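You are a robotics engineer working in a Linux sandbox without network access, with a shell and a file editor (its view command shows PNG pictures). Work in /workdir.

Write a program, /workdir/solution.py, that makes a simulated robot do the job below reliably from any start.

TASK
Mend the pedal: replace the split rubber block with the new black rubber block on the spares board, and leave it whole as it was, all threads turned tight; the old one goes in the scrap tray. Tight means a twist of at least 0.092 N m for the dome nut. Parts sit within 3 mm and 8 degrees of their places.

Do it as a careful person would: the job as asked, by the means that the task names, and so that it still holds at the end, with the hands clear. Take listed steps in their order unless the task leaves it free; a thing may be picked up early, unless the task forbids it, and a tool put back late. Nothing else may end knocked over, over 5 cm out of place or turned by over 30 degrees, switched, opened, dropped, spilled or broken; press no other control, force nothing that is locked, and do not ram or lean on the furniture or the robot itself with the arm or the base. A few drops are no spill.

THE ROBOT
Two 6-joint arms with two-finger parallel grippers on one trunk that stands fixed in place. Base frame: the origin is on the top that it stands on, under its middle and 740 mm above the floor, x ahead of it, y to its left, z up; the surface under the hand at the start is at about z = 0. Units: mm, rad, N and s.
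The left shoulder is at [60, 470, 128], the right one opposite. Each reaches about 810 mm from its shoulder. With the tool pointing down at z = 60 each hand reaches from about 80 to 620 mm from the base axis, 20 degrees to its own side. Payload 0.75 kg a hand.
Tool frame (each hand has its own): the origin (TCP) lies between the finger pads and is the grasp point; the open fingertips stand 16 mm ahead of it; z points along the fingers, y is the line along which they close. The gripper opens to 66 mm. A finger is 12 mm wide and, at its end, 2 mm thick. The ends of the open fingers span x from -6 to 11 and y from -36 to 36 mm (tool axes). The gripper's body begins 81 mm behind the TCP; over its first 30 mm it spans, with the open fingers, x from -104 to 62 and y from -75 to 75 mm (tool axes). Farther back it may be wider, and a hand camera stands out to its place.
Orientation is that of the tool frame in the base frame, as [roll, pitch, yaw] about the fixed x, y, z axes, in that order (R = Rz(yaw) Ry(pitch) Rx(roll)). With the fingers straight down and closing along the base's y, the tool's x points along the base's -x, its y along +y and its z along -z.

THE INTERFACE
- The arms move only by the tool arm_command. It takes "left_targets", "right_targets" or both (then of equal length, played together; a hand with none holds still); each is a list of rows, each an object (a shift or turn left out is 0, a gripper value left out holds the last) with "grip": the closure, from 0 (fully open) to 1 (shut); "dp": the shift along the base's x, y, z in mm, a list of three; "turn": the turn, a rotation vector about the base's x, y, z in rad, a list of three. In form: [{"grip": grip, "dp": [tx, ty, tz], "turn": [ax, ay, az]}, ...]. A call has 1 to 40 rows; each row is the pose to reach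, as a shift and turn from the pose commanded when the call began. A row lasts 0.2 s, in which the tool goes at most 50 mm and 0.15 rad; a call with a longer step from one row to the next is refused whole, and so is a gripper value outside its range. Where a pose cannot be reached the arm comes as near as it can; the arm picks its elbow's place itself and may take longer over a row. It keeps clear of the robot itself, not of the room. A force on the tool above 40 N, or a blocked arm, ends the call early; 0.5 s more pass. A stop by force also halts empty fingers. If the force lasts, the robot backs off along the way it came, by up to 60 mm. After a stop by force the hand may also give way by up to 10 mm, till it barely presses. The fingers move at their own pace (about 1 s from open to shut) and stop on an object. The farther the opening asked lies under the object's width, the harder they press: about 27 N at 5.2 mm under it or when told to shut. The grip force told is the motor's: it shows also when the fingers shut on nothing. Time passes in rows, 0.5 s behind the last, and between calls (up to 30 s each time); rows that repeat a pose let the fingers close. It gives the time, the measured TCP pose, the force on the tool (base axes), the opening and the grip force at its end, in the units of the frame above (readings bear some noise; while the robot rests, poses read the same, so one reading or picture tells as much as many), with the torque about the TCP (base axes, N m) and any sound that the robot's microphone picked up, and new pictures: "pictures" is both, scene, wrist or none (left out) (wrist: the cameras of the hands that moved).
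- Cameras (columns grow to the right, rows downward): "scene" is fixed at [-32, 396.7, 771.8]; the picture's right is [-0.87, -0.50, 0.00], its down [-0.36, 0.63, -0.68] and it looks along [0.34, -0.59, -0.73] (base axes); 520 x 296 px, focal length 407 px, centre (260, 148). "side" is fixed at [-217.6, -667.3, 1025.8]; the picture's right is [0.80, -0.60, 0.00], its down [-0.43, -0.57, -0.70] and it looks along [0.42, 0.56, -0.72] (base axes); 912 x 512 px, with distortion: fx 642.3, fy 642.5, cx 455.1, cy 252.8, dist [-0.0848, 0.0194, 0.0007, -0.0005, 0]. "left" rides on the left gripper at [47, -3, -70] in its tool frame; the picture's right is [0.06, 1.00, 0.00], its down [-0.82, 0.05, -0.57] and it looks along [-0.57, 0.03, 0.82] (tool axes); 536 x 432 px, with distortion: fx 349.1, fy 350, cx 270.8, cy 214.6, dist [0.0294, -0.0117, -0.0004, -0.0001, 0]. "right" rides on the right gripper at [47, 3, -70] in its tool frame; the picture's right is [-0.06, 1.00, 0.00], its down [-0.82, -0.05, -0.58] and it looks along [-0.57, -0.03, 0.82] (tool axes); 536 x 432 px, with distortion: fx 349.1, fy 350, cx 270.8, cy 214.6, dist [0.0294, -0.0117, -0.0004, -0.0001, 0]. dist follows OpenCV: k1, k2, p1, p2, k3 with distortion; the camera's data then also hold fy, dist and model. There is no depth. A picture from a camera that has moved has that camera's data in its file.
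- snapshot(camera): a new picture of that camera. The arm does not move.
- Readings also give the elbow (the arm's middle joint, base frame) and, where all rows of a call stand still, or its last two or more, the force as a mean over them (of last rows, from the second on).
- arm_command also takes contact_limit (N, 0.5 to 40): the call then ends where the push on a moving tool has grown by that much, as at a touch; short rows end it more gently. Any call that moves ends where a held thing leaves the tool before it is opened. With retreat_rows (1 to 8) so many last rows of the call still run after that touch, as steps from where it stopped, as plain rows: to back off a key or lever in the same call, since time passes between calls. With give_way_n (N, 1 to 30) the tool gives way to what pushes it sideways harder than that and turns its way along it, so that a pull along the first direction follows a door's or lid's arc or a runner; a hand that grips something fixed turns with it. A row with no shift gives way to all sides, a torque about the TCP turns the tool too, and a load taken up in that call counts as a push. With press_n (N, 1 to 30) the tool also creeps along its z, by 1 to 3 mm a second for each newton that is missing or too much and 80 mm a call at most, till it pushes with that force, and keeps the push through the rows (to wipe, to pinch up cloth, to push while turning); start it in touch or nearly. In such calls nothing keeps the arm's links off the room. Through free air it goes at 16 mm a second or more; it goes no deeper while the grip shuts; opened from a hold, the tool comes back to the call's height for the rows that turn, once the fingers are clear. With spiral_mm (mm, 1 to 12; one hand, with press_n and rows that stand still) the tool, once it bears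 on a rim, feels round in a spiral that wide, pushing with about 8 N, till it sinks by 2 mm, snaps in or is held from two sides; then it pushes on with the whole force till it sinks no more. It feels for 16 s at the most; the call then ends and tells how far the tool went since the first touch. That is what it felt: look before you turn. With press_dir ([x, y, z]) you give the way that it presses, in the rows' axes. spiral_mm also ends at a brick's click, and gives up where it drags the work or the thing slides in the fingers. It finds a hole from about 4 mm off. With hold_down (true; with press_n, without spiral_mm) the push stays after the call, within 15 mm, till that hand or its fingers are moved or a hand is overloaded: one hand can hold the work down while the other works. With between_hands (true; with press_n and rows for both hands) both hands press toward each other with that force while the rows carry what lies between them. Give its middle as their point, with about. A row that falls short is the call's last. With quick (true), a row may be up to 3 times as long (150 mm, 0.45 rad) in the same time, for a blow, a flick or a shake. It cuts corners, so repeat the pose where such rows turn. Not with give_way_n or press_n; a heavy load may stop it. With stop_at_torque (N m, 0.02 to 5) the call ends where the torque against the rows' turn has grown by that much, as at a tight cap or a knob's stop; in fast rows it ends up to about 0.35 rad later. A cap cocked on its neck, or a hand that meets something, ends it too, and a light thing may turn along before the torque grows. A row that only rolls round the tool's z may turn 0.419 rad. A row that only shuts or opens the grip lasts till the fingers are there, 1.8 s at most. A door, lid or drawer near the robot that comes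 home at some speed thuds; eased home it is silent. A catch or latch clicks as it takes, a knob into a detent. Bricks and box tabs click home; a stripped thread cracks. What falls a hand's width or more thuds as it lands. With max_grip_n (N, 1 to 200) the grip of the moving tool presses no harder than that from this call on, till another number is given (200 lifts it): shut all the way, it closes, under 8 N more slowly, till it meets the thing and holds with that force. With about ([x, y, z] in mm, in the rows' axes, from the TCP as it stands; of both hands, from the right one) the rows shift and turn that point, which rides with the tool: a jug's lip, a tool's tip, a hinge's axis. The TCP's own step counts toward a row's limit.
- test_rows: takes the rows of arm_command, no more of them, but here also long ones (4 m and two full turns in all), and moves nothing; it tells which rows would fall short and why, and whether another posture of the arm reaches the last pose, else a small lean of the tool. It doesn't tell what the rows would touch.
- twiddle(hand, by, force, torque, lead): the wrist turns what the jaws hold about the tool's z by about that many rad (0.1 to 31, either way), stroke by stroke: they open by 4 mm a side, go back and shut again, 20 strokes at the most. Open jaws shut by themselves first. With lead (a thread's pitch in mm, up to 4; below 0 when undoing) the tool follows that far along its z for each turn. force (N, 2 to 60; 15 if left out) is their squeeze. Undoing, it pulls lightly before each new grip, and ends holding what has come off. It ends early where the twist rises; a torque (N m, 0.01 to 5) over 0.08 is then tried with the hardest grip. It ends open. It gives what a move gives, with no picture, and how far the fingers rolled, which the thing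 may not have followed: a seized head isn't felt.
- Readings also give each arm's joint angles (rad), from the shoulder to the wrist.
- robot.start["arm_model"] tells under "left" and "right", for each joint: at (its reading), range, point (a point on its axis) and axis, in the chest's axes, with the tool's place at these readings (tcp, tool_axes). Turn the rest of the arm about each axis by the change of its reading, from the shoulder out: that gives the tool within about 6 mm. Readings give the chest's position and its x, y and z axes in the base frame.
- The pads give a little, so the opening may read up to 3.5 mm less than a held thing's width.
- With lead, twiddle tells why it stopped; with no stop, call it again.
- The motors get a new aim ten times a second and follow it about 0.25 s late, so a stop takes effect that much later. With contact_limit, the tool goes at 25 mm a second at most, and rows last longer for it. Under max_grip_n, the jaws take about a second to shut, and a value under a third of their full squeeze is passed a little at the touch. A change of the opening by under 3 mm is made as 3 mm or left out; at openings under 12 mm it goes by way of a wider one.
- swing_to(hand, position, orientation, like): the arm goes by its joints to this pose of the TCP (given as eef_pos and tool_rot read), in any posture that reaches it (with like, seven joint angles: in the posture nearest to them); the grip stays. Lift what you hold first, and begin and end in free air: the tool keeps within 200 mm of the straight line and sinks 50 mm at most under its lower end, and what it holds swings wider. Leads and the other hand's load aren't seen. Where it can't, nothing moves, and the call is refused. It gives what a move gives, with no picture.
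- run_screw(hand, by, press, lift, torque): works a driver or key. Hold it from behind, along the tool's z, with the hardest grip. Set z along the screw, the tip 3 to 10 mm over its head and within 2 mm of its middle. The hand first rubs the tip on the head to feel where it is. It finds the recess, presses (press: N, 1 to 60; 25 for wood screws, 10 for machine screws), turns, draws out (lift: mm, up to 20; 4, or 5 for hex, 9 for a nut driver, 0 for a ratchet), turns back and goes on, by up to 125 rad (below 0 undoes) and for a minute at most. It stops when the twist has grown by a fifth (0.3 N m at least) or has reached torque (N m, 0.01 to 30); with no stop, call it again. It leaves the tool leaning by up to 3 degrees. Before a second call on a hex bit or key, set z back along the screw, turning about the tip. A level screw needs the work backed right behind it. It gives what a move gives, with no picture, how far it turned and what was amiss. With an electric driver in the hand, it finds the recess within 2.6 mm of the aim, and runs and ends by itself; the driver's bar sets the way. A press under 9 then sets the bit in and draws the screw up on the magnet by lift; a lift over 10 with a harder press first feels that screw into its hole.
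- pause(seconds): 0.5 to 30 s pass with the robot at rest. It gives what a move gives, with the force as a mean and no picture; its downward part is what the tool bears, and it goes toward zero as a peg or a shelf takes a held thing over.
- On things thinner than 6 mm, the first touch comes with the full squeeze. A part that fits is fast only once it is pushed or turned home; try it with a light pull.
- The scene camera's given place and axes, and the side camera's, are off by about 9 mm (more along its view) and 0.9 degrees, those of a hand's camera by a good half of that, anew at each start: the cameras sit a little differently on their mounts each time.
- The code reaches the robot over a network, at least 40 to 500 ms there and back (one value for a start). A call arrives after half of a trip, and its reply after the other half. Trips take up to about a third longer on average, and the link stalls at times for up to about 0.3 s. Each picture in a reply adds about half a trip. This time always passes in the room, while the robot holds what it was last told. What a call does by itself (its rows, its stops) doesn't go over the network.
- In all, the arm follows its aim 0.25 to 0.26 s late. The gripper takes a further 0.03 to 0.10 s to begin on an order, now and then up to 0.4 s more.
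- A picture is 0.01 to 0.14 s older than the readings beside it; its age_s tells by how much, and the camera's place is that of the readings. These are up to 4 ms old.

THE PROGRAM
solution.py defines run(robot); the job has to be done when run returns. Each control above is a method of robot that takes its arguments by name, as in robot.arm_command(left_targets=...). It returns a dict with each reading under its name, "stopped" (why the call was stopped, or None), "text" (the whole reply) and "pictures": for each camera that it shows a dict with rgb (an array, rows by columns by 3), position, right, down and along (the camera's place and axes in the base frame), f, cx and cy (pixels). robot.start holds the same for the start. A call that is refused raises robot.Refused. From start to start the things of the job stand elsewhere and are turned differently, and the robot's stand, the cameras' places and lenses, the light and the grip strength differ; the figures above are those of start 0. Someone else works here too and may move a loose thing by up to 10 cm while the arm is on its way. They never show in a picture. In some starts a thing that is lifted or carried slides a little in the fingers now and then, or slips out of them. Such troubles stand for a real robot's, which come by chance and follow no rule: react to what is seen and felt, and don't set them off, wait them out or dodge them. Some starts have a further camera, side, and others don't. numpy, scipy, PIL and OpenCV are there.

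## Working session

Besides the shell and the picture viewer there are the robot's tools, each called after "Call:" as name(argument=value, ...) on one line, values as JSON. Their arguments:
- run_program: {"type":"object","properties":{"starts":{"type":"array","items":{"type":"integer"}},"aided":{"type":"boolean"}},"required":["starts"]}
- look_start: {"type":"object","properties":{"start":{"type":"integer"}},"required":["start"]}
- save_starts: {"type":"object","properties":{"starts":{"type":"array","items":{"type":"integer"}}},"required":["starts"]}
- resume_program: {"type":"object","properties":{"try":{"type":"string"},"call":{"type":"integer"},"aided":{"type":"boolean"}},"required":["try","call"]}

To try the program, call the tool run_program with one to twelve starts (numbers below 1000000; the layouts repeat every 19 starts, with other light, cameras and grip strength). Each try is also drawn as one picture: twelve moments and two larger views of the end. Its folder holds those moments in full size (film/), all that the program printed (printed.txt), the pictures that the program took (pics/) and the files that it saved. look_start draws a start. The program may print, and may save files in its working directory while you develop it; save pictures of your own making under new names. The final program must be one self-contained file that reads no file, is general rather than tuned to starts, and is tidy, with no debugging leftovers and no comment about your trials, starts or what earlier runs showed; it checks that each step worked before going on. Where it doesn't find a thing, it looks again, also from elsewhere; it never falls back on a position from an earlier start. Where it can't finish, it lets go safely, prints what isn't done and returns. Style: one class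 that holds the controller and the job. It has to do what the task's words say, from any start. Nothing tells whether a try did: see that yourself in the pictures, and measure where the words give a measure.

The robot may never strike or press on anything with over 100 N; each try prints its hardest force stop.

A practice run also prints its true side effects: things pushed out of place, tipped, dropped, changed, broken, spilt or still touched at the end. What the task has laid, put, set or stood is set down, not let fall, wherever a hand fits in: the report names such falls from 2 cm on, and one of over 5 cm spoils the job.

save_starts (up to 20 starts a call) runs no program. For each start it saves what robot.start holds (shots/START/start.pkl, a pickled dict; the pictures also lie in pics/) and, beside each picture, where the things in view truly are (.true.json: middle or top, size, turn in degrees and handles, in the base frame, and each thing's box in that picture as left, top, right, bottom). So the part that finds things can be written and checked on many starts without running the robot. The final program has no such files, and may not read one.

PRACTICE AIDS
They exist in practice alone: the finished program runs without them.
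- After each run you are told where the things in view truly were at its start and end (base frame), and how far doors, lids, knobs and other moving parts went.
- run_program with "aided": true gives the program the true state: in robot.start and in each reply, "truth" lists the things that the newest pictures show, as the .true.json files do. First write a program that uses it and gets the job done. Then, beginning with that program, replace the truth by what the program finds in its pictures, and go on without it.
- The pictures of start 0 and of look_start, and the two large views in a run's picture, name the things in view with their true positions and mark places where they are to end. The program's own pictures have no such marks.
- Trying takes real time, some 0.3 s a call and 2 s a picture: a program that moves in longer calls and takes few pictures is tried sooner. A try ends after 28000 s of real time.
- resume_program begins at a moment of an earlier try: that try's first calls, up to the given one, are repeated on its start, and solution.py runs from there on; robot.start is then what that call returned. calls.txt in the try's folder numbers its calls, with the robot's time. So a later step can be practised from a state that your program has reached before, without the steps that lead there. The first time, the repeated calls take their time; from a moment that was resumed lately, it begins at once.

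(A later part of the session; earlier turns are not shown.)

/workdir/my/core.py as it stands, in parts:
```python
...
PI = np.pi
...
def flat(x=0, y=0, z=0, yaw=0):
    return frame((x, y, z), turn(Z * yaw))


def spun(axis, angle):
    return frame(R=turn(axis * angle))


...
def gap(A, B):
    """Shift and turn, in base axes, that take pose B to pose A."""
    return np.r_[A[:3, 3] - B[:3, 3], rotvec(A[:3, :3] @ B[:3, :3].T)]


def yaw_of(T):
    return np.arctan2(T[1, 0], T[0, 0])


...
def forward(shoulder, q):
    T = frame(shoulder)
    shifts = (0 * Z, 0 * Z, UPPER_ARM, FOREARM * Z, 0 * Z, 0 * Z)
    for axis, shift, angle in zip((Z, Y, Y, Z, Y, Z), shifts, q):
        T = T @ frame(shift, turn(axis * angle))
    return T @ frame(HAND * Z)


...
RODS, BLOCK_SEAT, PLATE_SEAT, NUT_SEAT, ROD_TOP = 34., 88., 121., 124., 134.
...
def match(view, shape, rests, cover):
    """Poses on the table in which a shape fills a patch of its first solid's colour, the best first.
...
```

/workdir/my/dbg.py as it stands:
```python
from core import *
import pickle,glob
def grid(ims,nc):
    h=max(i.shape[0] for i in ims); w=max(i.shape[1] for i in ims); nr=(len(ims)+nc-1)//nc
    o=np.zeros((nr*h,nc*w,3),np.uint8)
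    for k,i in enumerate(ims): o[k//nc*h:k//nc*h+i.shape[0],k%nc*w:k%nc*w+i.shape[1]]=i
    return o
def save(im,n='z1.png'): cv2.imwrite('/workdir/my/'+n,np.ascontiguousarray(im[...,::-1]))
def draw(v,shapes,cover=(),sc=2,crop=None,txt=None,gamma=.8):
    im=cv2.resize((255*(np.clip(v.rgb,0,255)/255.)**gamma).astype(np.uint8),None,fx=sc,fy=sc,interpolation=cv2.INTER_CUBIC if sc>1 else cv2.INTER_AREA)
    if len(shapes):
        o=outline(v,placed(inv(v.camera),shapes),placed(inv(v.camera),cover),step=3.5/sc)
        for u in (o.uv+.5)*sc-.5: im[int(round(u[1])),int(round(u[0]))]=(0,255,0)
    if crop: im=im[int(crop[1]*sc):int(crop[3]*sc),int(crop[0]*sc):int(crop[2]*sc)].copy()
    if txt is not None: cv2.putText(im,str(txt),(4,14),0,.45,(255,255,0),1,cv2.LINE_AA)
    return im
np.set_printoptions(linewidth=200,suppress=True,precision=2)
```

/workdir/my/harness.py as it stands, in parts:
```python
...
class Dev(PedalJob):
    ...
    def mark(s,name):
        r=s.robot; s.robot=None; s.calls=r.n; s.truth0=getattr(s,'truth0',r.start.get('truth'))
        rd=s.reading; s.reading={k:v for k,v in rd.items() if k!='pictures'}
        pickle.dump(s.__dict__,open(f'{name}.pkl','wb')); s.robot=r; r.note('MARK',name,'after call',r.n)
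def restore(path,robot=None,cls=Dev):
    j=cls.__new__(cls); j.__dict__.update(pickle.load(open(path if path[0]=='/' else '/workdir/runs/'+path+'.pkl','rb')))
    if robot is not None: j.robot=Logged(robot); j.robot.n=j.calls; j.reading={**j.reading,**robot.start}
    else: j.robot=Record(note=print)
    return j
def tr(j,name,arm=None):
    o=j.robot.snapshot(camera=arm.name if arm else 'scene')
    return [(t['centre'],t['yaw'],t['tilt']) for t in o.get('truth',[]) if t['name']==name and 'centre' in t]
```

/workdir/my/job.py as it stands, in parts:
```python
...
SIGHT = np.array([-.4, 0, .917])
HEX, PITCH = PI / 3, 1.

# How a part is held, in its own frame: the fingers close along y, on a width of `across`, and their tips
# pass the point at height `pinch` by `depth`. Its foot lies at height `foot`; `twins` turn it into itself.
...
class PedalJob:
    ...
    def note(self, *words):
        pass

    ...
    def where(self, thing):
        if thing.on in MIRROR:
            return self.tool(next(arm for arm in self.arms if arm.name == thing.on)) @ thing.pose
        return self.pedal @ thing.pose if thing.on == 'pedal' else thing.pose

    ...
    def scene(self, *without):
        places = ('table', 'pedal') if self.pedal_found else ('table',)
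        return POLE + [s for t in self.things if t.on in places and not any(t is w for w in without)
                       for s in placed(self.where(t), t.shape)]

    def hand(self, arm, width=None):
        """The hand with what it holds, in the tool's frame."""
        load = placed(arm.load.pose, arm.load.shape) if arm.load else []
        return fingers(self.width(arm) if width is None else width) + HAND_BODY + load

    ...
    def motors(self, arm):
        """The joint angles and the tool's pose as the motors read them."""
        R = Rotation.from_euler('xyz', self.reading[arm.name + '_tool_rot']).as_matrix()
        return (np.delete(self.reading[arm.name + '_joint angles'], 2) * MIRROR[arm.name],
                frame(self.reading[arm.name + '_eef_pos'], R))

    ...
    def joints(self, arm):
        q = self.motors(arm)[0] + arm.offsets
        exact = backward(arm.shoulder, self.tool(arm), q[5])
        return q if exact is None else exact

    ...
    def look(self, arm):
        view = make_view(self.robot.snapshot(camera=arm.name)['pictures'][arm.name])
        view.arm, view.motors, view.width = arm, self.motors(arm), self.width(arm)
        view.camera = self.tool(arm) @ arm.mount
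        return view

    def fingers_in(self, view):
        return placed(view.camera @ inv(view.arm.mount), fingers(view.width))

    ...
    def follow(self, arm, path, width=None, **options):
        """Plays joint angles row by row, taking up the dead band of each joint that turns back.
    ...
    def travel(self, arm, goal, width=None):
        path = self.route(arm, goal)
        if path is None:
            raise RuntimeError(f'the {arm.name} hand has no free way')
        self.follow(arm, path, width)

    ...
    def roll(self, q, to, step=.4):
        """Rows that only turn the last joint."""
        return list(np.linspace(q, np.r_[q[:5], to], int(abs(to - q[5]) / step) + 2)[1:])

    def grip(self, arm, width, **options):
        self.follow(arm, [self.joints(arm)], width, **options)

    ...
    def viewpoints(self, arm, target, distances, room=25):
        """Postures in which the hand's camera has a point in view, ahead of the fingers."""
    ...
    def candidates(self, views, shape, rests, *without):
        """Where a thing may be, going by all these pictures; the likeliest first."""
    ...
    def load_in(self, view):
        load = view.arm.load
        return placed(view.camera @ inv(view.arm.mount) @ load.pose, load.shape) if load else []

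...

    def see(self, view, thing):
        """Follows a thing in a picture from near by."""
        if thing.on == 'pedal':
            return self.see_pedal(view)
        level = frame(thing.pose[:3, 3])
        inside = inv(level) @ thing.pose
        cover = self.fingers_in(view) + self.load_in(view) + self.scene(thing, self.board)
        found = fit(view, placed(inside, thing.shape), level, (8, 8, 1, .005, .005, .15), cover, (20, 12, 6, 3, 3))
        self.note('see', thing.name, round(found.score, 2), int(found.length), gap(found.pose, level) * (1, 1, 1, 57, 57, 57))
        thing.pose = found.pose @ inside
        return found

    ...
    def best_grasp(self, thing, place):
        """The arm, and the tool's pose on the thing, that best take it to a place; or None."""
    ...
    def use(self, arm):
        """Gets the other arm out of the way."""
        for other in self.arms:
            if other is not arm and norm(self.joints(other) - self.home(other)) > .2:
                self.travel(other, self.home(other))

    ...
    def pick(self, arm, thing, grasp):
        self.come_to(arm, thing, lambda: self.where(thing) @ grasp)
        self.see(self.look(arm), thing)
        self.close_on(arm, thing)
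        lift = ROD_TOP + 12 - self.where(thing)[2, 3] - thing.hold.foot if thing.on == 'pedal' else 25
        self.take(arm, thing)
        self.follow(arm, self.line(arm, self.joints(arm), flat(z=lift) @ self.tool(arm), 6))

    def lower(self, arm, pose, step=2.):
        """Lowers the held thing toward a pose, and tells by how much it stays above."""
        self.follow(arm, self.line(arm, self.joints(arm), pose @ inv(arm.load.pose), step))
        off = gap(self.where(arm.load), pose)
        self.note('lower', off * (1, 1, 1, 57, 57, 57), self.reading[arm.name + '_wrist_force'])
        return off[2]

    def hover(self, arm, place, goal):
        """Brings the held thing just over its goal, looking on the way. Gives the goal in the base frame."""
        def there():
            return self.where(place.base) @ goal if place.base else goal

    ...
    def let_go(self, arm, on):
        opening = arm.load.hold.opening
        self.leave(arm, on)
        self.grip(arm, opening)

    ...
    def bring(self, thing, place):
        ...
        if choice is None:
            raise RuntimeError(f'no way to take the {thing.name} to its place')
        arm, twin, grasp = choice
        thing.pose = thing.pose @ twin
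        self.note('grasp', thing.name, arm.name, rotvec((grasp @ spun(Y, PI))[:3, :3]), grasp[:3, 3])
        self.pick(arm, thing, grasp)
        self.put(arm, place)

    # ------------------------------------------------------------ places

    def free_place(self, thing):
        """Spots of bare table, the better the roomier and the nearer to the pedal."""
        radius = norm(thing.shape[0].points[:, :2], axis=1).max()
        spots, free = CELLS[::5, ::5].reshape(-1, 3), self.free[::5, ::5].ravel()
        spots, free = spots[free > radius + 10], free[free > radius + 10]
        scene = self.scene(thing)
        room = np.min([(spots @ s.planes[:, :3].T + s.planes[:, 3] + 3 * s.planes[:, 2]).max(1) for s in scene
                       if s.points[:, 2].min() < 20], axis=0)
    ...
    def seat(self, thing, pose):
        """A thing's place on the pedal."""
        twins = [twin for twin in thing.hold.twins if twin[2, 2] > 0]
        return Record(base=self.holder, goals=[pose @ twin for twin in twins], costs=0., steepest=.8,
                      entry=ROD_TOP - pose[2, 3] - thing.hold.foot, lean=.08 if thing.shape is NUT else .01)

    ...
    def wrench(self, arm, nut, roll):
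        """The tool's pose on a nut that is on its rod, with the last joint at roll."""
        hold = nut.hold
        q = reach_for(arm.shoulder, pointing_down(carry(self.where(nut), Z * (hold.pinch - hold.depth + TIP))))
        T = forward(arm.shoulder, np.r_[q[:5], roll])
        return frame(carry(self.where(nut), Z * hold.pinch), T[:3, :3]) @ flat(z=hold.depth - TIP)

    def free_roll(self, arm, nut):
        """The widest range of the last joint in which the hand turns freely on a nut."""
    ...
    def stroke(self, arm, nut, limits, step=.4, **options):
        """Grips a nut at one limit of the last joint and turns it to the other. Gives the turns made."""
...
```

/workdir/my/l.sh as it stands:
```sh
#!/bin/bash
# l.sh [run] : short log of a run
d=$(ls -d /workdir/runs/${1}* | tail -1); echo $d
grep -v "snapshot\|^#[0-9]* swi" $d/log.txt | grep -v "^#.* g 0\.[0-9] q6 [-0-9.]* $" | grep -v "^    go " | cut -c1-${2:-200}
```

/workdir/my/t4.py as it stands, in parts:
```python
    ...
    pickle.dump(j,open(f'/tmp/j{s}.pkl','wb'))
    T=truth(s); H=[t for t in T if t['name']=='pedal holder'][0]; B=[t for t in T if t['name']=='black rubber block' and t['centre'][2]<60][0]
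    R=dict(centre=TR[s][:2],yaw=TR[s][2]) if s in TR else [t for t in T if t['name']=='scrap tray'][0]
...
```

```bash
cd /workdir; my/l.sh 013 200 | grep -v "r1 \| cal "
```

```text
/workdir/runs/013_start4
    [2.11 3.27 3.6  4.45 1.87 3.07 2.68 3.88] [  0.     7.32  -4.74  34.6   14.59 -14.12]
    [2.16 3.05 3.75 4.73 2.17 2.67 3.19 3.78 2.82 1.24 4.08 0.74 3.42 3.43 1.48 1.93] [-15.29  -3.53   4.79  20.8   38.75  -7.79]
    paler [-1.18 -1.56 -1.59 -0.98 -0.73 -1.24 -1.17]
MARK ready after call 55
    pedal 0.59 400 [-0.58 -0.09  0.04 -0.   -0.09  0.05]
    pedal 0.58 458 [ 0.32  0.23 -0.08  0.13  0.03  0.  ]
#69 arm r r13  t 158.5 p [237.6, 9.4, 142.4] F [0.8, 1.4, -0.5] Tz -0.04 w 10.8 g 31.5 q6 -2.831 
    undo 124.81289715905955 [0.8, 1.4, -0.5]
#73 arm r r14  t 168.0 p [237.9, 9.7, 143.6] F [-0.1, 2.8, -0.3] Tz -0.03 w 10.8 g 31.9 q6 -2.836 
    undo 125.64811238376552 [-0.1, 2.8, -0.3]
#80 arm r r14  t 179.8 p [238.2, 10.2, 144.9] F [1.5, 3.4, 3.9] Tz -0.03 w 10.8 g 32.0 q6 -2.833 
    undo 126.48149921168907 [1.5, 3.4, 3.9]
#84 arm r r14  t 189.3 p [238.7, 10.1, 145.1] F [1.1, 3.4, 4.3] Tz -0.01 w 10.8 g 31.8 q6 -2.84 
    undo 127.3161590603871 [1.1, 3.4, 4.3]
#88 arm r r14  t 198.5 p [238.1, 9.8, 146.0] F [0.4, 0.9, -0.5] Tz 0.03 w 10.8 g 32.5 q6 -2.834 
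    undo 128.14807083988717 [0.4, 0.9, -0.5]
#92 arm r r14  t 208.0 p [238.6, 10.4, 145.9] F [0.4, 2.3, 0.6] Tz -0.01 w 10.8 g 31.8 q6 -2.836 
    undo 128.9818225364128 [0.4, 2.3, 0.6]
#98 arm r r14  t 218.7 p [237.4, 8.9, 149.5] F [-2.0, -3.1, 0.4] Tz 0.0 w 10.8 g 32.4 q6 -2.834 
    undo 129.81411270586275 [-2.0, -3.1, 0.4]
#105 arm r r14  t 229.8 p [238.8, 10.4, 148.9] F [1.1, 1.4, -1.6] Tz 0.0 w 10.8 g 32.1 q6 -2.831 
    undo 130.64643428381098 [1.1, 1.4, -1.6]
#106 arm r r5  t 231.4 p [238.3, 10.5, 162.9] F [-0.6, -3.6, -1.5] Tz -0.02 w 10.8 g 31.8 q6 -2.841 
    pull [-0.52  0.11 13.99  0.    0.    0.01] [-0.6, -3.6, -1.5]
#107 arm r r35  t 239.5 p [361.1, 7.0, 41.0] F [1.7, 0.2, 1.6] Tz 0.0 w 10.8 g 32.3 q6 -0.562 
    load 0.61 82 [-1.04  0.   -0.06 -0.01 -0.51  0.05]
    hover [-0.88 -1.46 13.29 -0.1   0.42  0.08]
#113 arm r r2  t 244.5 p [361.5, 9.8, 32.6] F [1.4, 1.5, 0.2] Tz -0.02 w 10.8 g 32.0 q6 -0.552 
#114 arm r r2  t 245.6 p [361.1, 6.9, 22.7] F [1.7, 0.9, 0.5] Tz 0.0 w 10.8 g 31.6 q6 -0.571 
    load 0.54 80 [-0.13  0.    0.39  0.    0.75  0.03]
    hover [ 0.33  0.03 -0.72 -0.73  0.13  0.34]
#116 arm r r4  t 247.2 p [361.7, 7.2, 17.2] F [2.8, 4.7, 4.5] Tz 0.03 w 10.8 g 32.1 q6 -0.567 
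    lower [ 0.84  0.29  1.72 -0.05  0.12 -0.03] [2.8, 4.7, 4.5]
    see dome nut 0.43 92 [-0.1  -0.31  0.35 -0.01 -0.03 -0.4 ]
    [360.74  -0.02  -0.93] [([243.0, 68.0, 132.0], -90.0, 0), ([365.0, 1.0, 8.0], 0.0, 0)]
MARK nut0 after call 120
    pedal 0.56 500 [ 0.13  0.23 -0.4   0.    0.04 -0.24]
    pedal 0.52 542 [-0.04 -0.4  -0.13 -0.04 -0.08  0.12]
#135 arm l r13  t 278.4 p [240.5, 68.4, 145.2] F [-0.1, 3.4, 2.1] Tz 0.01 w 11.2 g 32.9 q6 2.822 
    undo 124.77279997547954 [-0.1, 3.4, 2.1]
#139 arm l r14  t 288.1 p [240.7, 67.4, 145.8] F [0.3, 2.0, 1.6] Tz -0.03 w 11.2 g 32.0 q6 2.826 
    undo 125.60588793409367 [0.3, 2.0, 1.6]
#143 arm l r14  t 297.7 p [240.5, 67.0, 146.4] F [-0.1, 3.1, 0.4] Tz -0.01 w 10.8 g 32.1 q6 2.826 
    undo 126.43976524357866 [-0.1, 3.1, 0.4]
#147 arm l r14  t 307.2 p [240.7, 67.3, 147.5] F [-1.1, 2.3, 3.4] Tz -0.04 w 11.2 g 31.7 q6 2.822 
    undo 127.27192610720684 [-1.1, 2.3, 3.4]
#151 arm l r14  t 316.4 p [240.6, 67.1, 148.1] F [0.1, 2.5, -1.1] Tz -0.01 w 10.8 g 31.9 q6 2.829 
    undo 128.10727196615218 [0.1, 2.5, -1.1]
#155 arm l r14  t 325.5 p [240.6, 67.1, 149.3] F [1.7, -1.2, 7.2] Tz -0.05 w 10.8 g 31.8 q6 2.827 
    undo 128.9403431939667 [1.7, -1.2, 7.2]
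#162 arm l r14  t 336.6 p [240.7, 66.0, 153.1] F [1.7, 0.4, 1.3] Tz -0.01 w 10.8 g 31.9 q6 2.822 
    undo 129.77300142682378 [1.7, 0.4, 1.3]
#167 arm l r14  t 346.0 p [240.7, 66.9, 150.5] F [-0.1, 0.5, -0.3] Tz 0.0 w 10.8 g 32.2 q6 2.827 
    undo 130.6086088971813 [-0.1, 0.5, -0.3]
#168 arm l r5  t 347.7 p [240.1, 67.5, 160.1] F [-0.3, 0.3, -2.1] Tz 0.06 w 10.8 g 32.5 q6 2.84 
    pull [-0.57  0.58  9.62  0.01  0.    0.01] [-0.3, 0.3, -2.1]
#169 arm l r40  t 358.5 p [119.6, 76.7, 145.7] F [0.9, 0.4, 1.0] Tz -0.01 w 10.8 g 31.3 q6 -0.197 
#170 arm l r5  t 360.2 p [121.3, 75.3, 46.7] F [-1.3, -0.6, 1.5] Tz 0.0 w 10.8 g 32.3 q6 -0.195 
    load 0.41 81 [-0.7   0.11  0.59  0.02  0.43 -0.01]
    hover [ 0.3  -0.54 15.16  0.15  0.15  0.  ]
#173 arm l r2  t 362.3 p [122.0, 79.4, 26.4] F [0.6, -0.7, 1.0] Tz -0.03 w 10.8 g 32.5 q6 -0.197 
    load 0.4 81 [-0.1  -0.02  0.06  0.01 -0.17 -0.01]
    hover [ 0.58 -2.26  1.33 -0.37  0.22  0.17]
#178 arm l r5  t 366.9 p [120.4, 78.8, 20.6] F [0.5, 0.5, 9.7] Tz 0.03 w 10.8 g 32.0 q6 -0.192 
    lower [-0.79 -0.45  2.67 -0.46 -0.21 -0.2 ] [0.5, 0.5, 9.7]
    see dome nut 0.25 93 [ 0.29 -0.17 -0.   -0.01  0.01  1.36]
    [119.5   79.37  -0.33] [([123.0, 80.0, 8.0], -61.0, 0), ([365.0, 1.0, 8.0], 0.0, 0)]
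MARK nut1 after call 182
    grasp end plate right [ 0. -0.  0.] [ 0.   0.  19.2]
    pedal 0.6 374 [-0.28  0.58  0.16 -0.14 -0.03  0.43]
    pedal 0.62 416 [ 0.1  -0.36 -0.21  0.    0.15 -0.1 ]
    pedal 0.65 464 [-0.03 -0.25 -0.05 -0.17 -0.02 -0.08]
#197 arm r r5  t 396.4 p [237.4, 43.2, 171.7] F [-2.8, -7.2, -2.5] Tz 0.0 w 28.0 g 32.3 q6 -0.325 
#198 arm r r40  t 406.0 p [258.4, -246.3, 260.6] F [-0.3, 0.1, 1.0] Tz -0.04 w 28.0 g 32.1 q6 -0.168 
#199 arm r r19  t 410.4 p [120.1, -129.8, 47.4] F [-0.2, 1.0, 1.4] Tz 0.04 w 28.0 g 32.1 q6 -0.18 
    load 0.59 225 [-0.72 -0.18  0.37 -0.13  0.27  0.13]
    hover [-0.23 -0.16 15.03 -0.39 -0.12 -0.13]
#202 arm r r2  t 412.8 p [118.3, -129.4, 28.8] F [-0.3, 1.0, 1.4] Tz 0.02 w 28.0 g 31.8 q6 -0.171 
    load 0.57 228 [-0.01 -0.04  0.08 -0.08 -0.07  0.02]
    hover [ 0.67 -0.05 -0.38  0.37 -0.01 -0.1 ]
#206 arm r r4  t 416.1 p [118.8, -130.8, 22.3] F [0.5, 0.5, 2.9] Tz -0.04 w 28.0 g 32.1 q6 -0.18 
    lower [-0.44  0.12  2.26  0.2   0.11  0.3 ] [0.5, 0.5, 2.9]
    see end plate 0.61 200 [ 0.42 -0.46 -1.06  0.05  0.12  0.2 ]
MARK plate after call 209
```

```bash
cd /workdir/my; python3 - <<'E'
from dbg import *
fs=sorted(glob.glob('../runs/013_start4/pics/*.png'),key=lambda f:int(f.split('/')[-1].split('_')[0]))
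print([f.split('/')[-1] for f in fs[-22:]])
E
python3 - <<'E'
from dbg import *
fs=sorted(glob.glob('../runs/013_start4/pics/*t.png'),key=lambda f:int(f.split('/')[-1].split('_')[0]))
sel=[fs[i] for i in (-14,-7,-6,-4,-3,-1)]
save(grid([cv2.imread(f)[:330,60:480,::-1] for f in sel],3))
E
```

```text
['063_right.png', '065_right.png', '068_right.png', '070_right.png', '077_right.png', '080_right.png', '138_right.png', '142_right.png', '146_right.png', '147_right.png', '153_left.png', '156_left.png', '206_left.png', '211_left.png', '215_left.png', '216_left.png', '222_right.png', '225_right.png', '230_right.png', '237_right.png', '241_right.png', '245_right.png']
```

View /workdir/my/z1.png

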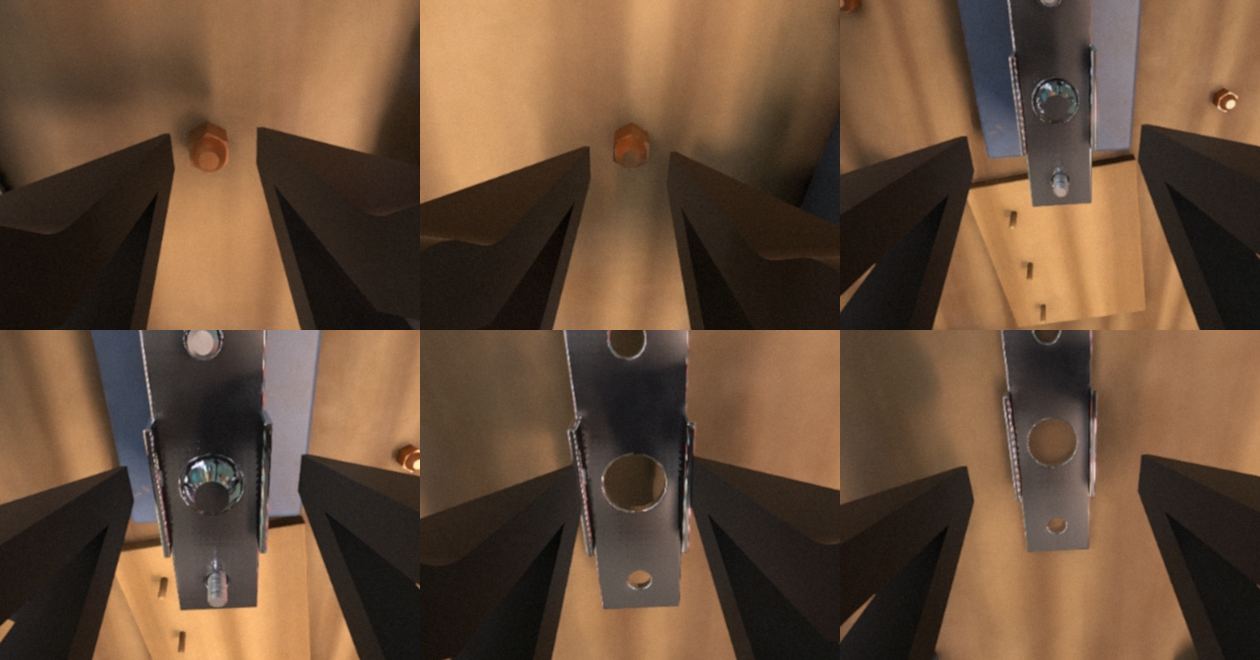

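```bash
cd /workdir/my; python3 - <<'E'
s=open('job.py').read()
s=s.replace('''    # ------------------------------------------------------------ places
''','''    def look_at(self, point, distances=(190, 240)):
        """A picture of a point from the handiest viewpoint of the nearer free hand."""
        for arm in sorted(self.arms, key=lambda arm: (arm.load is not None, norm(point - arm.shoulder))):
            choice = sorted(self.viewpoints(arm, point, distances, 30),
                            key=lambda q: 8 * forward(arm.shoulder, q)[2, 2] + .3 * abs(q[5]))
            if choice:
                self.use(arm)
                self.travel(arm, choice[0], None if arm.load else 66)
                return self.look(arm)
        raise RuntimeError('no hand gets a view')

    def inspect(self, thing, rests):
        """Looks closely where a thing is thought to be, and tells whether it is there."""
        view = self.look_at(thing.pose[:3, 3])
        cover = self.fingers_in(view) + self.load_in(view) + self.scene(thing, self.board)
        found = [m for m in match(view, thing.shape, rests, cover) if norm(gap(m.pose, thing.pose)[:2]) < 120]
        for m in found[:2]:
            thing.pose = m.pose
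            self.note('match', m.overlap, m.share, m.pose[:3, 3], m.pose[2, 2])
            if self.see(view, thing, 6).score > .4:
                return True
        return False

    def find(self, thing, rests):
        for pose in self.candidates(self.views, thing.shape, rests, thing, self.board)[:3]:
            thing.pose, thing.on = pose, 'table'
            if self.inspect(thing, rests):
                return
        thing.on = None
        raise RuntimeError(f'the {thing.name} is not to be seen')

    # ------------------------------------------------------------ places

    def tray_place(self):
        spots = [(x, y) for x in (-30, 0, 30) for y in (-15, 0, 15)]
        yaws = np.arange(8) * PI / 4
        return Record(base=self.tray, goals=[flat(x, y, 4 + 33, yaw) for x, y in spots for yaw in yaws],
                      costs=np.repeat(norm(spots, axis=1) / 300, len(yaws)), entry=0., lean=.03, steepest=1.1)
''')
s=s.replace("def see(self, view, thing):","def see(self, view, thing, rise=1.):").replace("(8, 8, 1, .005, .005, .15)","(8, 8, rise, .005, .005, .15)")
s=s.replace("HEX, PITCH = PI / 3, 1.\n","HEX, PITCH = PI / 3, 1.\nBLOCK_RESTS = [flat(z=39), flat(z=12) @ spun(Y, PI / 2)]\n")
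open('job.py','w').write(s)
E
cd ..; cat > solution.py <<'E'
import sys; sys.path.insert(0,'/workdir/my')
from harness import *
def run(robot):
    j=restore('013_start4/plate',robot)
    j.find(j.tray,[flat()]); j.find(j.new,BLOCK_RESTS); j.note(j.tray.pose,j.new.pose); j.mark('found')
    j.bring(j.old,j.tray_place()); j.mark('old')
    j.bring(j.new,j.seat(j.new,flat(RODS,z=BLOCK_SEAT))); j.note(tr(j,'black rubber block')); j.mark('new')
    j.bring(j.plate,j.seat(j.plate,flat(z=PLATE_SEAT))); j.note(tr(j,'pedal end plate')); j.mark('plate')
E
```

```text
(no output)
```

Call:
resume_program(try="013_start4", call=209, aided=true)

```text
start 4: the program ran to its end; ended at 566 s after 97 calls; force stops 0; side effects: none; picture: runs/014_start4/film.png
truly, at the start (base frame, mm): pedal holder middle [243.0, 34.0, 67.0], turned -91.0 degrees; black rubber block middle [243.0, 68.0, 88.0], turned -91.0 degrees; black rubber block middle [364.0, 129.0, 33.0], turned 45.0 degrees; pedal end plate middle [243.0, 34.0, 126.0], turned -91.0 degrees; dome nut middle [243.0, 68.0, 132.0], turned -91.0 degrees; dome nut middle [242.0, 0.0, 132.0], turned -91.0 degrees; split rubber block middle [242.0, 0.0, 88.0], turned -91.0 degrees; scrap tray top [290.0, -138.0, 4.0], turned -80.0 degrees; scrap tray middle [290.0, -138.0, 15.0], turned -80.0 degrees; spares board middle [243.0, 216.0, 16.0], turned -83.0 degrees; pedal leaflet middle [538.0, -8.0, 133.0], turned -82.0 degrees; folded orange t-shirt middle [359.0, 457.0, 31.0], turned -89.0 degrees; folded orange t-shirt middle [368.0, 462.0, 10.0], turned -91.0 degrees
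truly, at the end (base frame, mm): pedal holder middle [243.0, 34.0, 67.0], turned -90.0 degrees; black rubber block middle [243.0, 68.0, 88.0], turned -90.0 degrees; black rubber block middle [243.0, 0.0, 88.0], turned 89.0 degrees; pedal end plate middle [243.0, 34.0, 127.0], turned -91.0 degrees; dome nut middle [123.0, 80.0, 8.0], turned -61.0 degrees; dome nut middle [365.0, 1.0, 8.0], turned 0.0 degrees; split rubber block middle [290.0, -138.0, 37.0], turned -125.0 degrees; scrap tray top [290.0, -138.0, 4.0], turned -80.0 degrees; scrap tray middle [290.0, -138.0, 15.0], turned -80.0 degrees; spares board middle [243.0, 216.0, 16.0], turned -83.0 degrees; folded orange t-shirt middle [359.0, 457.0, 31.0], turned -89.0 degrees; pedal leaflet middle [538.0, -8.0, 133.0], turned -82.0 degrees; folded orange t-shirt middle [368.0, 462.0, 10.0], turned -91.0 degrees; blue shorts middle [622.0, 417.0, 34.0], its own corners (two of the hem, then the upper outer ends) [[573.0, 425.0, 1.0], [580.0, 306.0, 1.0], [687.0, 295.0, 4.0], [713.0, 443.0, 3.0]], the middle of its top edge [642.0, 338.0, 1.0], 18% lying open
```

```bash
cd /workdir; my/l.sh 014 200 | grep -v "r1 \| cal "
```

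```text
/workdir/runs/014_start4
    match 0.9534823991539507 0.8250871795629134 [ 284.56 -140.22    0.  ] 1.0
    see scrap tray 0.63 262 [ 1.38  5.14 -5.48  0.45 -0.66 -2.2 ]
    match 0.8543337151584575 1.0284453924135462 [358.42 133.44  39.  ] 1.0
    see new block 0.72 69 [ 2.34 -4.94 -9.98 -0.06  0.06  5.28]
    [[  -0.16   -0.99   -0.01  285.94]
 [   0.99   -0.16   -0.01 -135.09]
 [   0.01   -0.01    1.     -5.48]
 [   0.      0.      0.      1.  ]] [[  0.71  -0.7    0.   360.76]
 [  0.7    0.71   0.   128.51]
 [ -0.    -0.     1.    29.02]
 [  0.     0.     0.     1.  ]]
MARK found after call 214
    grasp split block right [ 0. -0.  0.] [ 0.   0.  24.2]
    pedal 0.51 380 [ 0.05 -1.02  0.29  0.7  -0.17 -0.15]
    pedal 0.5 453 [ 0.07  0.35 -1.05 -0.1   0.08 -0.04]
    pedal 0.47 513 [-0.1  -0.2   1.09  0.22  0.02  0.04]
#226 arm r r16  t 460.0 p [236.7, 7.1, 201.4] F [-2.7, -6.3, -2.7] Tz -0.03 w 22.4 g 31.6 q6 -0.339 
#227 arm r r20  t 464.9 p [289.9, -125.2, 78.6] F [0.1, -0.4, 1.9] Tz -0.02 w 22.4 g 31.4 q6 0.047 
    load 0.44 127 [-1.29 -0.12  2.73 -0.05  0.14  0.41]
    see scrap tray 0.52 130 [-1.17 -2.3   1.27 -0.28  0.02  0.04]
    hover [ 1.49  3.2  11.63  0.36  0.07 -0.51]
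#230 arm r r2  t 466.9 p [285.8, -128.8, 63.9] F [0.9, 0.3, 1.6] Tz 0.0 w 22.4 g 32.3 q6 0.038 
    load 0.46 123 [-0.96  0.18  1.04 -0.21 -0.68 -0.12]
    see scrap tray 0.62 118 [ 0.63 -0.14 -0.6  -0.18  0.01 -0.12]
    hover [-0.39  0.12 -0.35  0.77 -0.13  0.09]
#234 arm r r4  t 470.3 p [286.4, -129.2, 58.1] F [-2.4, -4.6, 4.8] Tz 0.02 w 22.4 g 31.8 q6 0.045 
    lower [ 0.37  1.49  3.5   0.67 -0.07  0.08] [-2.4, -4.6, 4.8]
    see split block 0.69 76 [-0.85 -2.38  2.34 -0.04 -0.01  0.31]
MARK old after call 237
    grasp new block left [ 0. -0.  0.] [ 0.   0.  24.2]
    see new block 0.77 85 [ 0.31  0.32  0.9   0.06 -0.05 -0.53]
    see new block 0.8 103 [-0.3  -0.19  0.    0.12  0.    0.07]
    see new block 0.73 130 [-0.45 -0.37 -0.35  0.03 -0.02  0.17]
#250 arm l r5  t 493.9 p [361.6, 128.8, 78.4] F [0.8, -0.6, -2.6] Tz -0.01 w 22.4 g 31.8 q6 -1.532 
#251 arm l r22  t 499.1 p [239.1, -1.5, 213.0] F [3.3, -7.1, 1.4] Tz -0.03 w 22.4 g 32.1 q6 -0.396 
    load 0.55 119 [-1.3   0.11  1.29  0.08 -0.99 -0.09]
    pedal 0.68 136 [ 0.74  0.96  1.73 -0.28  0.16 -0.16]
    hover [-0.47 -2.41 12.3  -0.83 -0.09  0.1 ]
#256 arm l r2  t 502.9 p [240.2, -0.2, 197.0] F [2.0, -6.6, 1.6] Tz 0.0 w 22.4 g 32.0 q6 -0.408 
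    load 0.59 119 [-0.18  0.08  0.22  0.13  0.17 -0.08]
    pedal 0.69 147 [ 0.2  -0.16 -0.07 -0.04 -0.1   0.  ]
    hover [-1.42 -0.42  2.64 -0.07  0.4  -0.4 ]
    load 0.58 119 [ 0.08 -0.01 -0.11  0.02 -0.06 -0.1 ]
    pedal 0.68 146 [-0.05  0.59 -0.15  0.11  0.07  0.03]
    hover [-0.06 -0.55  0.54 -0.22 -0.13 -0.06]
#265 arm l r6  t 510.5 p [239.4, 0.2, 190.7] F [2.8, -5.9, 1.3] Tz 0.03 w 22.4 g 31.7 q6 -0.412 
    lower [-1.03 -0.76  1.12 -0.37  0.05 -0.42] [2.8, -5.9, 1.3]
#266 arm l r15  t 514.1 p [240.8, -0.8, 126.2] F [0.2, -1.7, 2.7] Tz 0.02 w 22.4 g 32.4 q6 -0.398 
    lower [ 0.4  -1.84  5.61 -0.8  -0.18  0.33] [0.2, -1.7, 2.7]
#267 arm l r7  t 516.1 p [240.6, -1.1, 116.0] F [-0.2, -2.8, 2.7] Tz 0.05 w 22.4 g 31.5 q6 -0.401 
    lower [ 0.1  -1.98  2.43 -0.45 -0.07 -0.  ] [-0.2, -2.8, 2.7]
    pedal 0.5 316 [-0.01 -0.13 -1.64 -0.25  0.09  0.1 ]
    [([243.0, 68.0, 88.0], -90.0, 0), ([243.0, 0.0, 88.0], 89.0, 0)]
MARK new after call 271
    grasp end plate right [ 0. -0.  0.] [ 0.    0.   21.53]
    see end plate 0.56 183 [-0.21  0.28 -0.28 -0.07  0.06  0.22]
    see end plate 0.58 213 [-0.06  0.49  0.33 -0.07  0.11 -0.46]
    see end plate 0.51 258 [-0.47 -0.17 -0.36  0.05  0.13 -0.07]
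#285 arm r r5  t 542.5 p [120.7, -130.2, 42.9] F [-0.4, 0.3, -4.5] Tz -0.03 w 28.0 g 32.2 q6 -0.182 
#286 arm r r25  t 548.4 p [238.9, 46.6, 177.7] F [0.2, 1.2, 1.7] Tz 0.01 w 28.0 g 31.8 q6 -0.316 
    load 0.66 228 [ 0.78 -0.16 -1.09  0.12  0.63 -0.22]
    pedal 0.79 70 [-0.7   0.22  0.67 -0.1  -0.14 -0.06]
    hover [ 1.18 -0.76 17.85 -0.36  0.28  0.17]
#292 arm r r3  t 553.3 p [238.1, 45.5, 155.7] F [2.0, 7.9, 0.1] Tz 0.01 w 28.0 g 32.5 q6 -0.304 
    load 0.7 228 [-0.03  0.01 -0.03  0.13  0.09 -0.03]
    pedal 0.81 71 [ 0.81  0.02 -0.1  -0.02  0.   -0.13]
    hover [-1.24 -0.11  0.41  0.17 -0.26  0.07]
    load 0.71 228 [-0.01  0.01  0.02  0.09  0.02  0.  ]
    pedal 0.8 70 [-0.74 -0.07 -0.54  0.04 -0.   -0.01]
    hover [-1.08 -0.39  1.91 -0.47 -0.34 -0.13]
#300 arm r r7  t 560.0 p [237.4, 46.4, 144.7] F [2.7, 8.4, 0.9] Tz -0.02 w 28.0 g 32.3 q6 -0.312 
    lower [-0.42  0.34 -4.46 -0.14  0.25  0.39] [2.7, 8.4, 0.9]
    lower [ 0.38  0.2  -1.42  0.   -0.06 -0.26] [1.7, 8.1, 1.4]
#302 arm r r3  t 562.2 p [238.0, 46.0, 142.8] F [1.2, 4.5, -2.4] Tz 0.03 w 28.0 g 31.7 q6 -0.311 
    lower [0.25 0.11 3.53 0.31 0.01 0.12] [1.2, 4.5, -2.4]
    pedal 0.6 355 [-0.04 -0.7  -0.26  0.07  0.2   0.29]
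    [([243.0, 34.0, 127.0], -91.0, 0)]
MARK plate after call 306
```

```bash
cd /workdir/my; python3 - <<'E'
from dbg import *
fs=sorted(glob.glob('../runs/014_start4/pics/*t.png'),key=lambda f:int(f.split('/')[-1].split('_')[0]))
print([f.split('/')[-1] for f in fs])
sel=[fs[i] for i in (-22,-20,-17,-12,-11,-9,-8,-2,-1)]
save(grid([cv2.imread(f)[:330,60:480,::-1] for f in sel],3))
E
```

```text
['246_right.png', '248_right.png', '252_left.png', '256_right.png', '259_right.png', '262_right.png', '268_right.png', '272_right.png', '276_right.png', '282_left.png', '285_left.png', '288_left.png', '295_left.png', '300_left.png', '304_left.png', '311_left.png', '317_right.png', '319_right.png', '324_right.png', '333_right.png', '336_right.png', '341_right.png', '347_right.png']
```

View /workdir/my/z1.png

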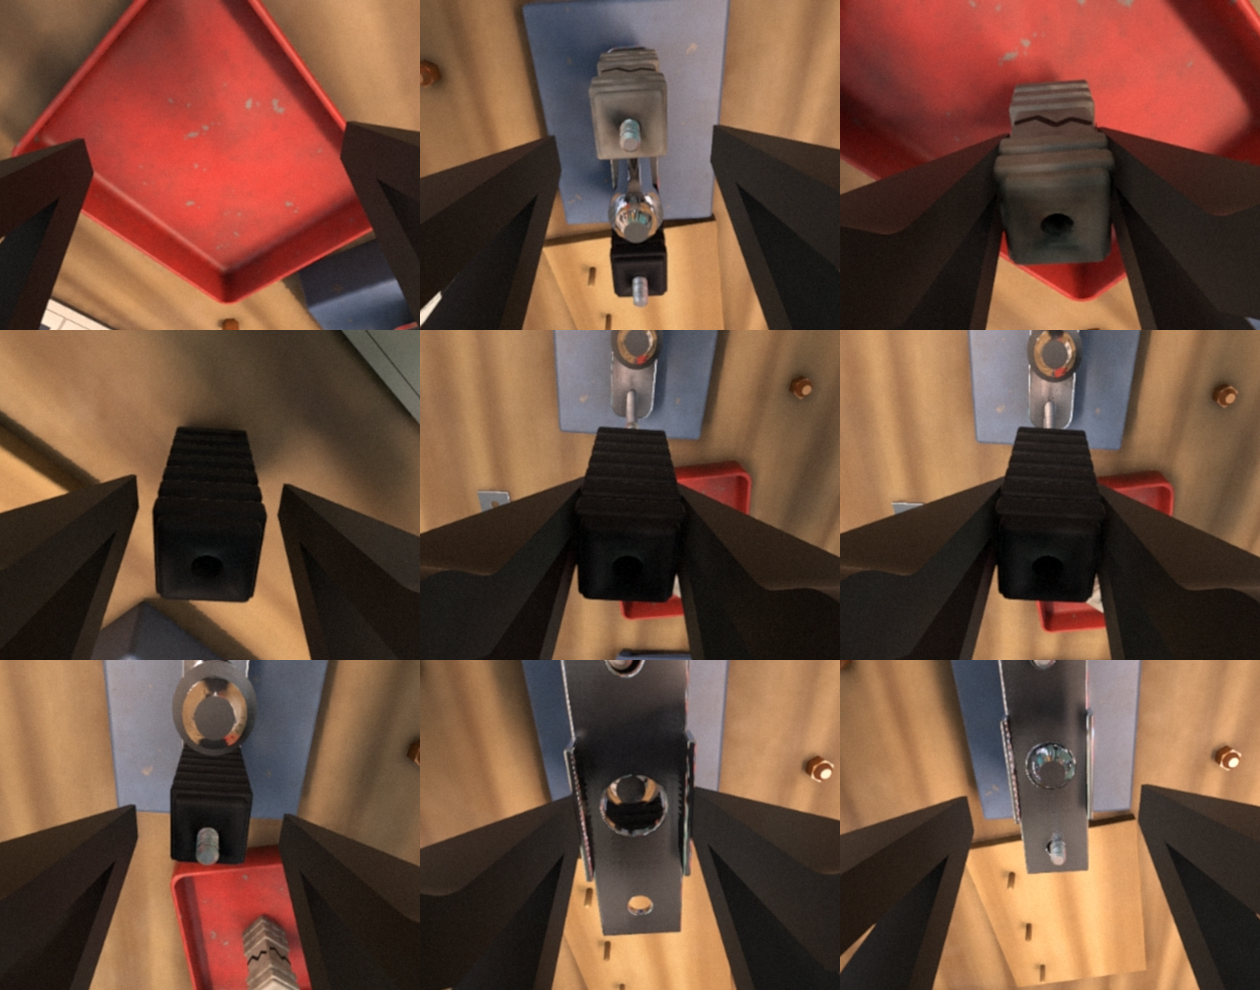

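```bash
cd /workdir; cat > solution.py <<'E'
import sys; sys.path.insert(0,'/workdir/my')
from harness import *
def run(robot):
    j=restore('014_start4/plate',robot)
    nut=j.nuts[0]; place=j.seat(nut,flat(RODS,z=130.2))
    a,twin,grasp=j.best_grasp(nut,place); nut.pose=nut.pose@twin; j.pick(a,nut,grasp)
    ghost=Record(on='pedal',pose=place.goals[0],hold=nut.hold); limits=j.free_roll(a,ghost)
    goal=inv(j.pedal)@j.wrench(a,ghost,limits[0])@nut.pose; goal=flat(RODS,0,130.2,yaw_of(goal))
    g=j.hover(a,place,goal); j.mark('hover'); j.lower(a,flat(z=-3)@g); j.note(tr(j,'dome nut',a))
    q=j.joints(a); j.follow(a,j.roll(q,limits[1],.25),stop_at_torque=.06); j.note(tr(j,'dome nut',a),gap(j.where(nut),g))
    j.let_go(a,'pedal'); nut.pose=flat(RODS,0,130.2-.85,yaw_of(nut.pose))
    for k in range(10):
        t=j.stroke(a,nut,limits,.3 if k<4 else .135,stop_at_torque=.06); j.note(k,t,nut.pose[2,3],tr(j,'dome nut',a),tr(j,'pedal holder',a))
        if j.reading['stopped']: break
        j.grip(a,22)
    j.mark('snug')
    for k in range(14):
        q=j.joints(a); j.follow(a,j.roll(q,q[5]+.04,.021)+[q+np.eye(6)[5]*.04]*2); j.note(k,'lag',(a.aim-j.motors(a)[0])[5],tr(j,'dome nut',a),tr(j,'pedal holder',a))
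E
```

```text
(no output)
```

Call:
resume_program(try="014_start4", call=306, aided=true)

```text
start 4: the program crashed; ended at 597 s after 26 calls; force stops 0; side effects: pd nut1 is still touched; picture: runs/015_start4/film.png
truly, at the start (base frame, mm): pedal holder middle [243.0, 34.0, 67.0], turned -91.0 degrees; black rubber block middle [243.0, 68.0, 88.0], turned -91.0 degrees; black rubber block middle [364.0, 129.0, 33.0], turned 45.0 degrees; pedal end plate middle [243.0, 34.0, 126.0], turned -91.0 degrees; dome nut middle [243.0, 68.0, 132.0], turned -91.0 degrees; dome nut middle [242.0, 0.0, 132.0], turned -91.0 degrees; split rubber block middle [242.0, 0.0, 88.0], turned -91.0 degrees; scrap tray top [290.0, -138.0, 4.0], turned -80.0 degrees; scrap tray middle [290.0, -138.0, 15.0], turned -80.0 degrees; spares board middle [243.0, 216.0, 16.0], turned -83.0 degrees; pedal leaflet middle [538.0, -8.0, 133.0], turned -82.0 degrees; folded orange t-shirt middle [359.0, 457.0, 31.0], turned -89.0 degrees; folded orange t-shirt middle [368.0, 462.0, 10.0], turned -91.0 degrees
truly, at the end (base frame, mm): pedal holder middle [243.0, 34.0, 67.0], turned -90.0 degrees; black rubber block middle [243.0, 68.0, 88.0], turned -90.0 degrees; black rubber block middle [243.0, 0.0, 88.0], turned 89.0 degrees; pedal end plate middle [243.0, 34.0, 127.0], turned -91.0 degrees; dome nut middle [123.0, 80.0, 8.0], turned -61.0 degrees; dome nut middle [243.0, 0.0, 138.0], turned 143.0 degrees; split rubber block middle [290.0, -138.0, 37.0], turned -125.0 degrees; scrap tray top [290.0, -138.0, 4.0], turned -80.0 degrees; scrap tray middle [290.0, -138.0, 15.0], turned -80.0 degrees; spares board middle [243.0, 216.0, 16.0], turned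 -83.0 degrees; folded orange t-shirt middle [359.0, 457.0, 31.0], turned -89.0 degrees; pedal leaflet middle [538.0, -8.0, 133.0], turned -82.0 degrees; folded orange t-shirt middle [368.0, 462.0, 10.0], turned -91.0 degrees; blue shorts middle [622.0, 417.0, 34.0], its own corners (two of the hem, then the upper outer ends) [[573.0, 425.0, 1.0], [580.0, 306.0, 1.0], [687.0, 295.0, 4.0], [713.0, 443.0, 3.0]], the middle of its top edge [642.0, 338.0, 1.0], 18% lying open
Traceback (most recent call last):
  File "solution.py", line 10, in run
    q=j.joints(a); j.follow(a,j.roll(q,limits[1],.25),stop_at_torque=.06); j.note(tr(j,'dome nut',a),gap(j.where(nut),g))
                   ~~~~~~~~^^^^^^^^^^^^^^^^^^^^^^^^^^^^^^^^^^^^^^^^^^^^^^
  File "/workdir/my/job.py", line 136, in follow
    self.reading = self.robot.arm_command(**{arm.name + '_targets': rows}, **options)
                   ~~~~~~~~~~~~~~~~~~~~~~^^^^^^^^^^^^^^^^^^^^^^^^^^^^^^^^^^^^^^^^^^^^
  File "/workdir/my/harness.py", line 8, in call
    o=getattr(s.r,name)(**k); s.n+=1
Refused: row 1 steps farther than a row can; nothing moved
```

```bash
cd /workdir; my/l.sh 015 330 | grep -v "r1 \| cal "
```

```text
/workdir/runs/015_start4
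    see dome nut 0.54 82 [ 0.06  0.17  0.28 -0.01 -0.02 -0.74]
    see dome nut 0.42 94 [-0.61  0.29  0.37  0.03 -0.02  0.32]
    see dome nut 0.43 113 [ 0.63 -0.8  -0.49 -0.05 -0.03  0.13]
#319 arm r r5  t 580.0 p [360.5, 8.0, 37.1] F [0.0, 0.1, -1.8] Tz -0.03 w 10.8 g 32.1 q6 -0.55 
#320 arm r r36  t 588.2 p [238.3, 9.3, 176.4] F [2.5, 7.0, 2.5] Tz 0.0 w 10.8 g 31.8 q6 -2.845 
    load 0.64 78 [-0.75  0.04  0.25  0.04  0.97 -0.05]
    pedal 0.59 345 [ 0.27  0.24 -1.03 -0.6  -0.05 -0.18]
    hover [-0.51 -1.36 18.85  1.65 -0.71  0.22]
#323 arm r r3  t 590.5 p [238.2, 11.0, 162.6] F [0.8, 0.6, 1.7] Tz 0.01 w 10.8 g 31.9 q6 -2.838 
    load 0.62 78 [-0.09  0.    0.31  0.04  0.66 -0.04]
    pedal 0.57 316 [-0.16 -0.03 -0.55  0.27 -0.63 -0.75]
    hover [ 1.68  1.2  -0.41  0.43  0.04  0.81]
    load 0.62 78 [-0.07 -0.02  0.06  0.02 -0.33 -0.03]
    pedal 0.54 330 [-0.02 -0.05  0.35  0.    0.32  0.48]
    hover [-0.52  0.16 -0.38 -0.29 -0.27 -0.56]
MARK hover after call 329
#330 arm r r6  t 596.2 p [238.2, 10.3, 148.2] F [1.8, 3.5, 2.6] Tz 0.0 w 10.8 g 32.2 q6 -2.831 
    lower [-0.37 -0.32  3.15 -0.25  0.04 -0.07] [1.8, 3.5, 2.6]
    [([123.0, 80.0, 8.0], -61.0, 0), ([243.0, 0.0, 138.0], 143.0, 0)]
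```

```bash
cd /workdir; python3 - <<'E'
s=open('my/job.py').read()
s=s.replace("return list(np.linspace(q, np.r_[q[:5], to], int(abs(to - q[5]) / step) + 2)[1:])","return list(np.linspace(q, np.r_[q[:5], to], int(abs(to - q[5]) / step) + 2))")
open('my/job.py','w').write(s)
E
cat > solution.py <<'E'
import sys; sys.path.insert(0,'/workdir/my')
from harness import *
def run(robot):
    j=restore('015_start4/hover',robot)
    nut=j.nuts[0]; a=j.arms[1]; limits=(-2.85,2.85)
    g=j.pedal@flat(RODS,0,130.2,yaw_of(inv(j.pedal)@j.where(nut))); j.lower(a,flat(z=-3)@g); j.note(tr(j,'dome nut',a))
    q=j.joints(a); j.follow(a,j.roll(q,limits[1],.25),stop_at_torque=.06); j.note(tr(j,'dome nut',a),gap(j.where(nut),g))
    j.let_go(a,'pedal'); nut.pose=flat(RODS,0,130.2-.85,yaw_of(nut.pose))
    for k in range(10):
        t=j.stroke(a,nut,limits,.3 if k<4 else .14,stop_at_torque=.06); j.note(k,t,nut.pose[2,3],tr(j,'dome nut',a)[1:],tr(j,'pedal holder',a))
        if j.reading['stopped']: break
        j.grip(a,22)
    j.mark('snug')
    for k in range(14):
        q=j.joints(a); j.follow(a,j.roll(q,q[5]+.04,.021)+[q+np.eye(6)[5]*.04]*2); j.note(k,'lag',(a.aim-j.motors(a)[0])[5],tr(j,'dome nut',a)[1:],tr(j,'pedal holder',a))
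E
```

```text
(no output)
```

Call:
resume_program(try="015_start4", call=329, aided=true)

```text
start 4: the program ran to its end; ended at 737 s after 104 calls; force stops 0; side effects: pd plate is still touched; pd nut1 is still touched; picture: runs/016_start4/film.png
truly, at the start (base frame, mm): pedal holder middle [243.0, 34.0, 67.0], turned -91.0 degrees; black rubber block middle [243.0, 68.0, 88.0], turned -91.0 degrees; black rubber block middle [364.0, 129.0, 33.0], turned 45.0 degrees; pedal end plate middle [243.0, 34.0, 126.0], turned -91.0 degrees; dome nut middle [243.0, 68.0, 132.0], turned -91.0 degrees; dome nut middle [242.0, 0.0, 132.0], turned -91.0 degrees; split rubber block middle [242.0, 0.0, 88.0], turned -91.0 degrees; scrap tray top [290.0, -138.0, 4.0], turned -80.0 degrees; scrap tray middle [290.0, -138.0, 15.0], turned -80.0 degrees; spares board middle [243.0, 216.0, 16.0], turned -83.0 degrees; pedal leaflet middle [538.0, -8.0, 133.0], turned -82.0 degrees; folded orange t-shirt middle [359.0, 457.0, 31.0], turned -89.0 degrees; folded orange t-shirt middle [368.0, 462.0, 10.0], turned -91.0 degrees
truly, at the end (base frame, mm): pedal holder middle [243.0, 34.0, 67.0], turned -91.0 degrees; black rubber block middle [243.0, 68.0, 88.0], turned -90.0 degrees; black rubber block middle [243.0, 0.0, 88.0], turned 89.0 degrees; pedal end plate middle [243.0, 34.0, 126.0], turned -91.0 degrees; dome nut middle [123.0, 80.0, 8.0], turned -61.0 degrees; dome nut middle [243.0, 0.0, 132.0], turned 171.0 degrees; split rubber block middle [290.0, -138.0, 37.0], turned -125.0 degrees; scrap tray top [290.0, -138.0, 4.0], turned -80.0 degrees; scrap tray middle [290.0, -138.0, 15.0], turned -80.0 degrees; spares board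 middle [243.0, 216.0, 16.0], turned -83.0 degrees; folded orange t-shirt middle [359.0, 457.0, 31.0], turned -89.0 degrees; pedal leaflet middle [538.0, -8.0, 133.0], turned -82.0 degrees; folded orange t-shirt middle [368.0, 462.0, 10.0], turned -91.0 degrees; blue shorts middle [622.0, 417.0, 34.0], its own corners (two of the hem, then the upper outer ends) [[573.0, 425.0, 1.0], [580.0, 306.0, 1.0], [687.0, 295.0, 4.0], [713.0, 443.0, 3.0]], the middle of its top edge [642.0, 338.0, 1.0], 18% lying open
```

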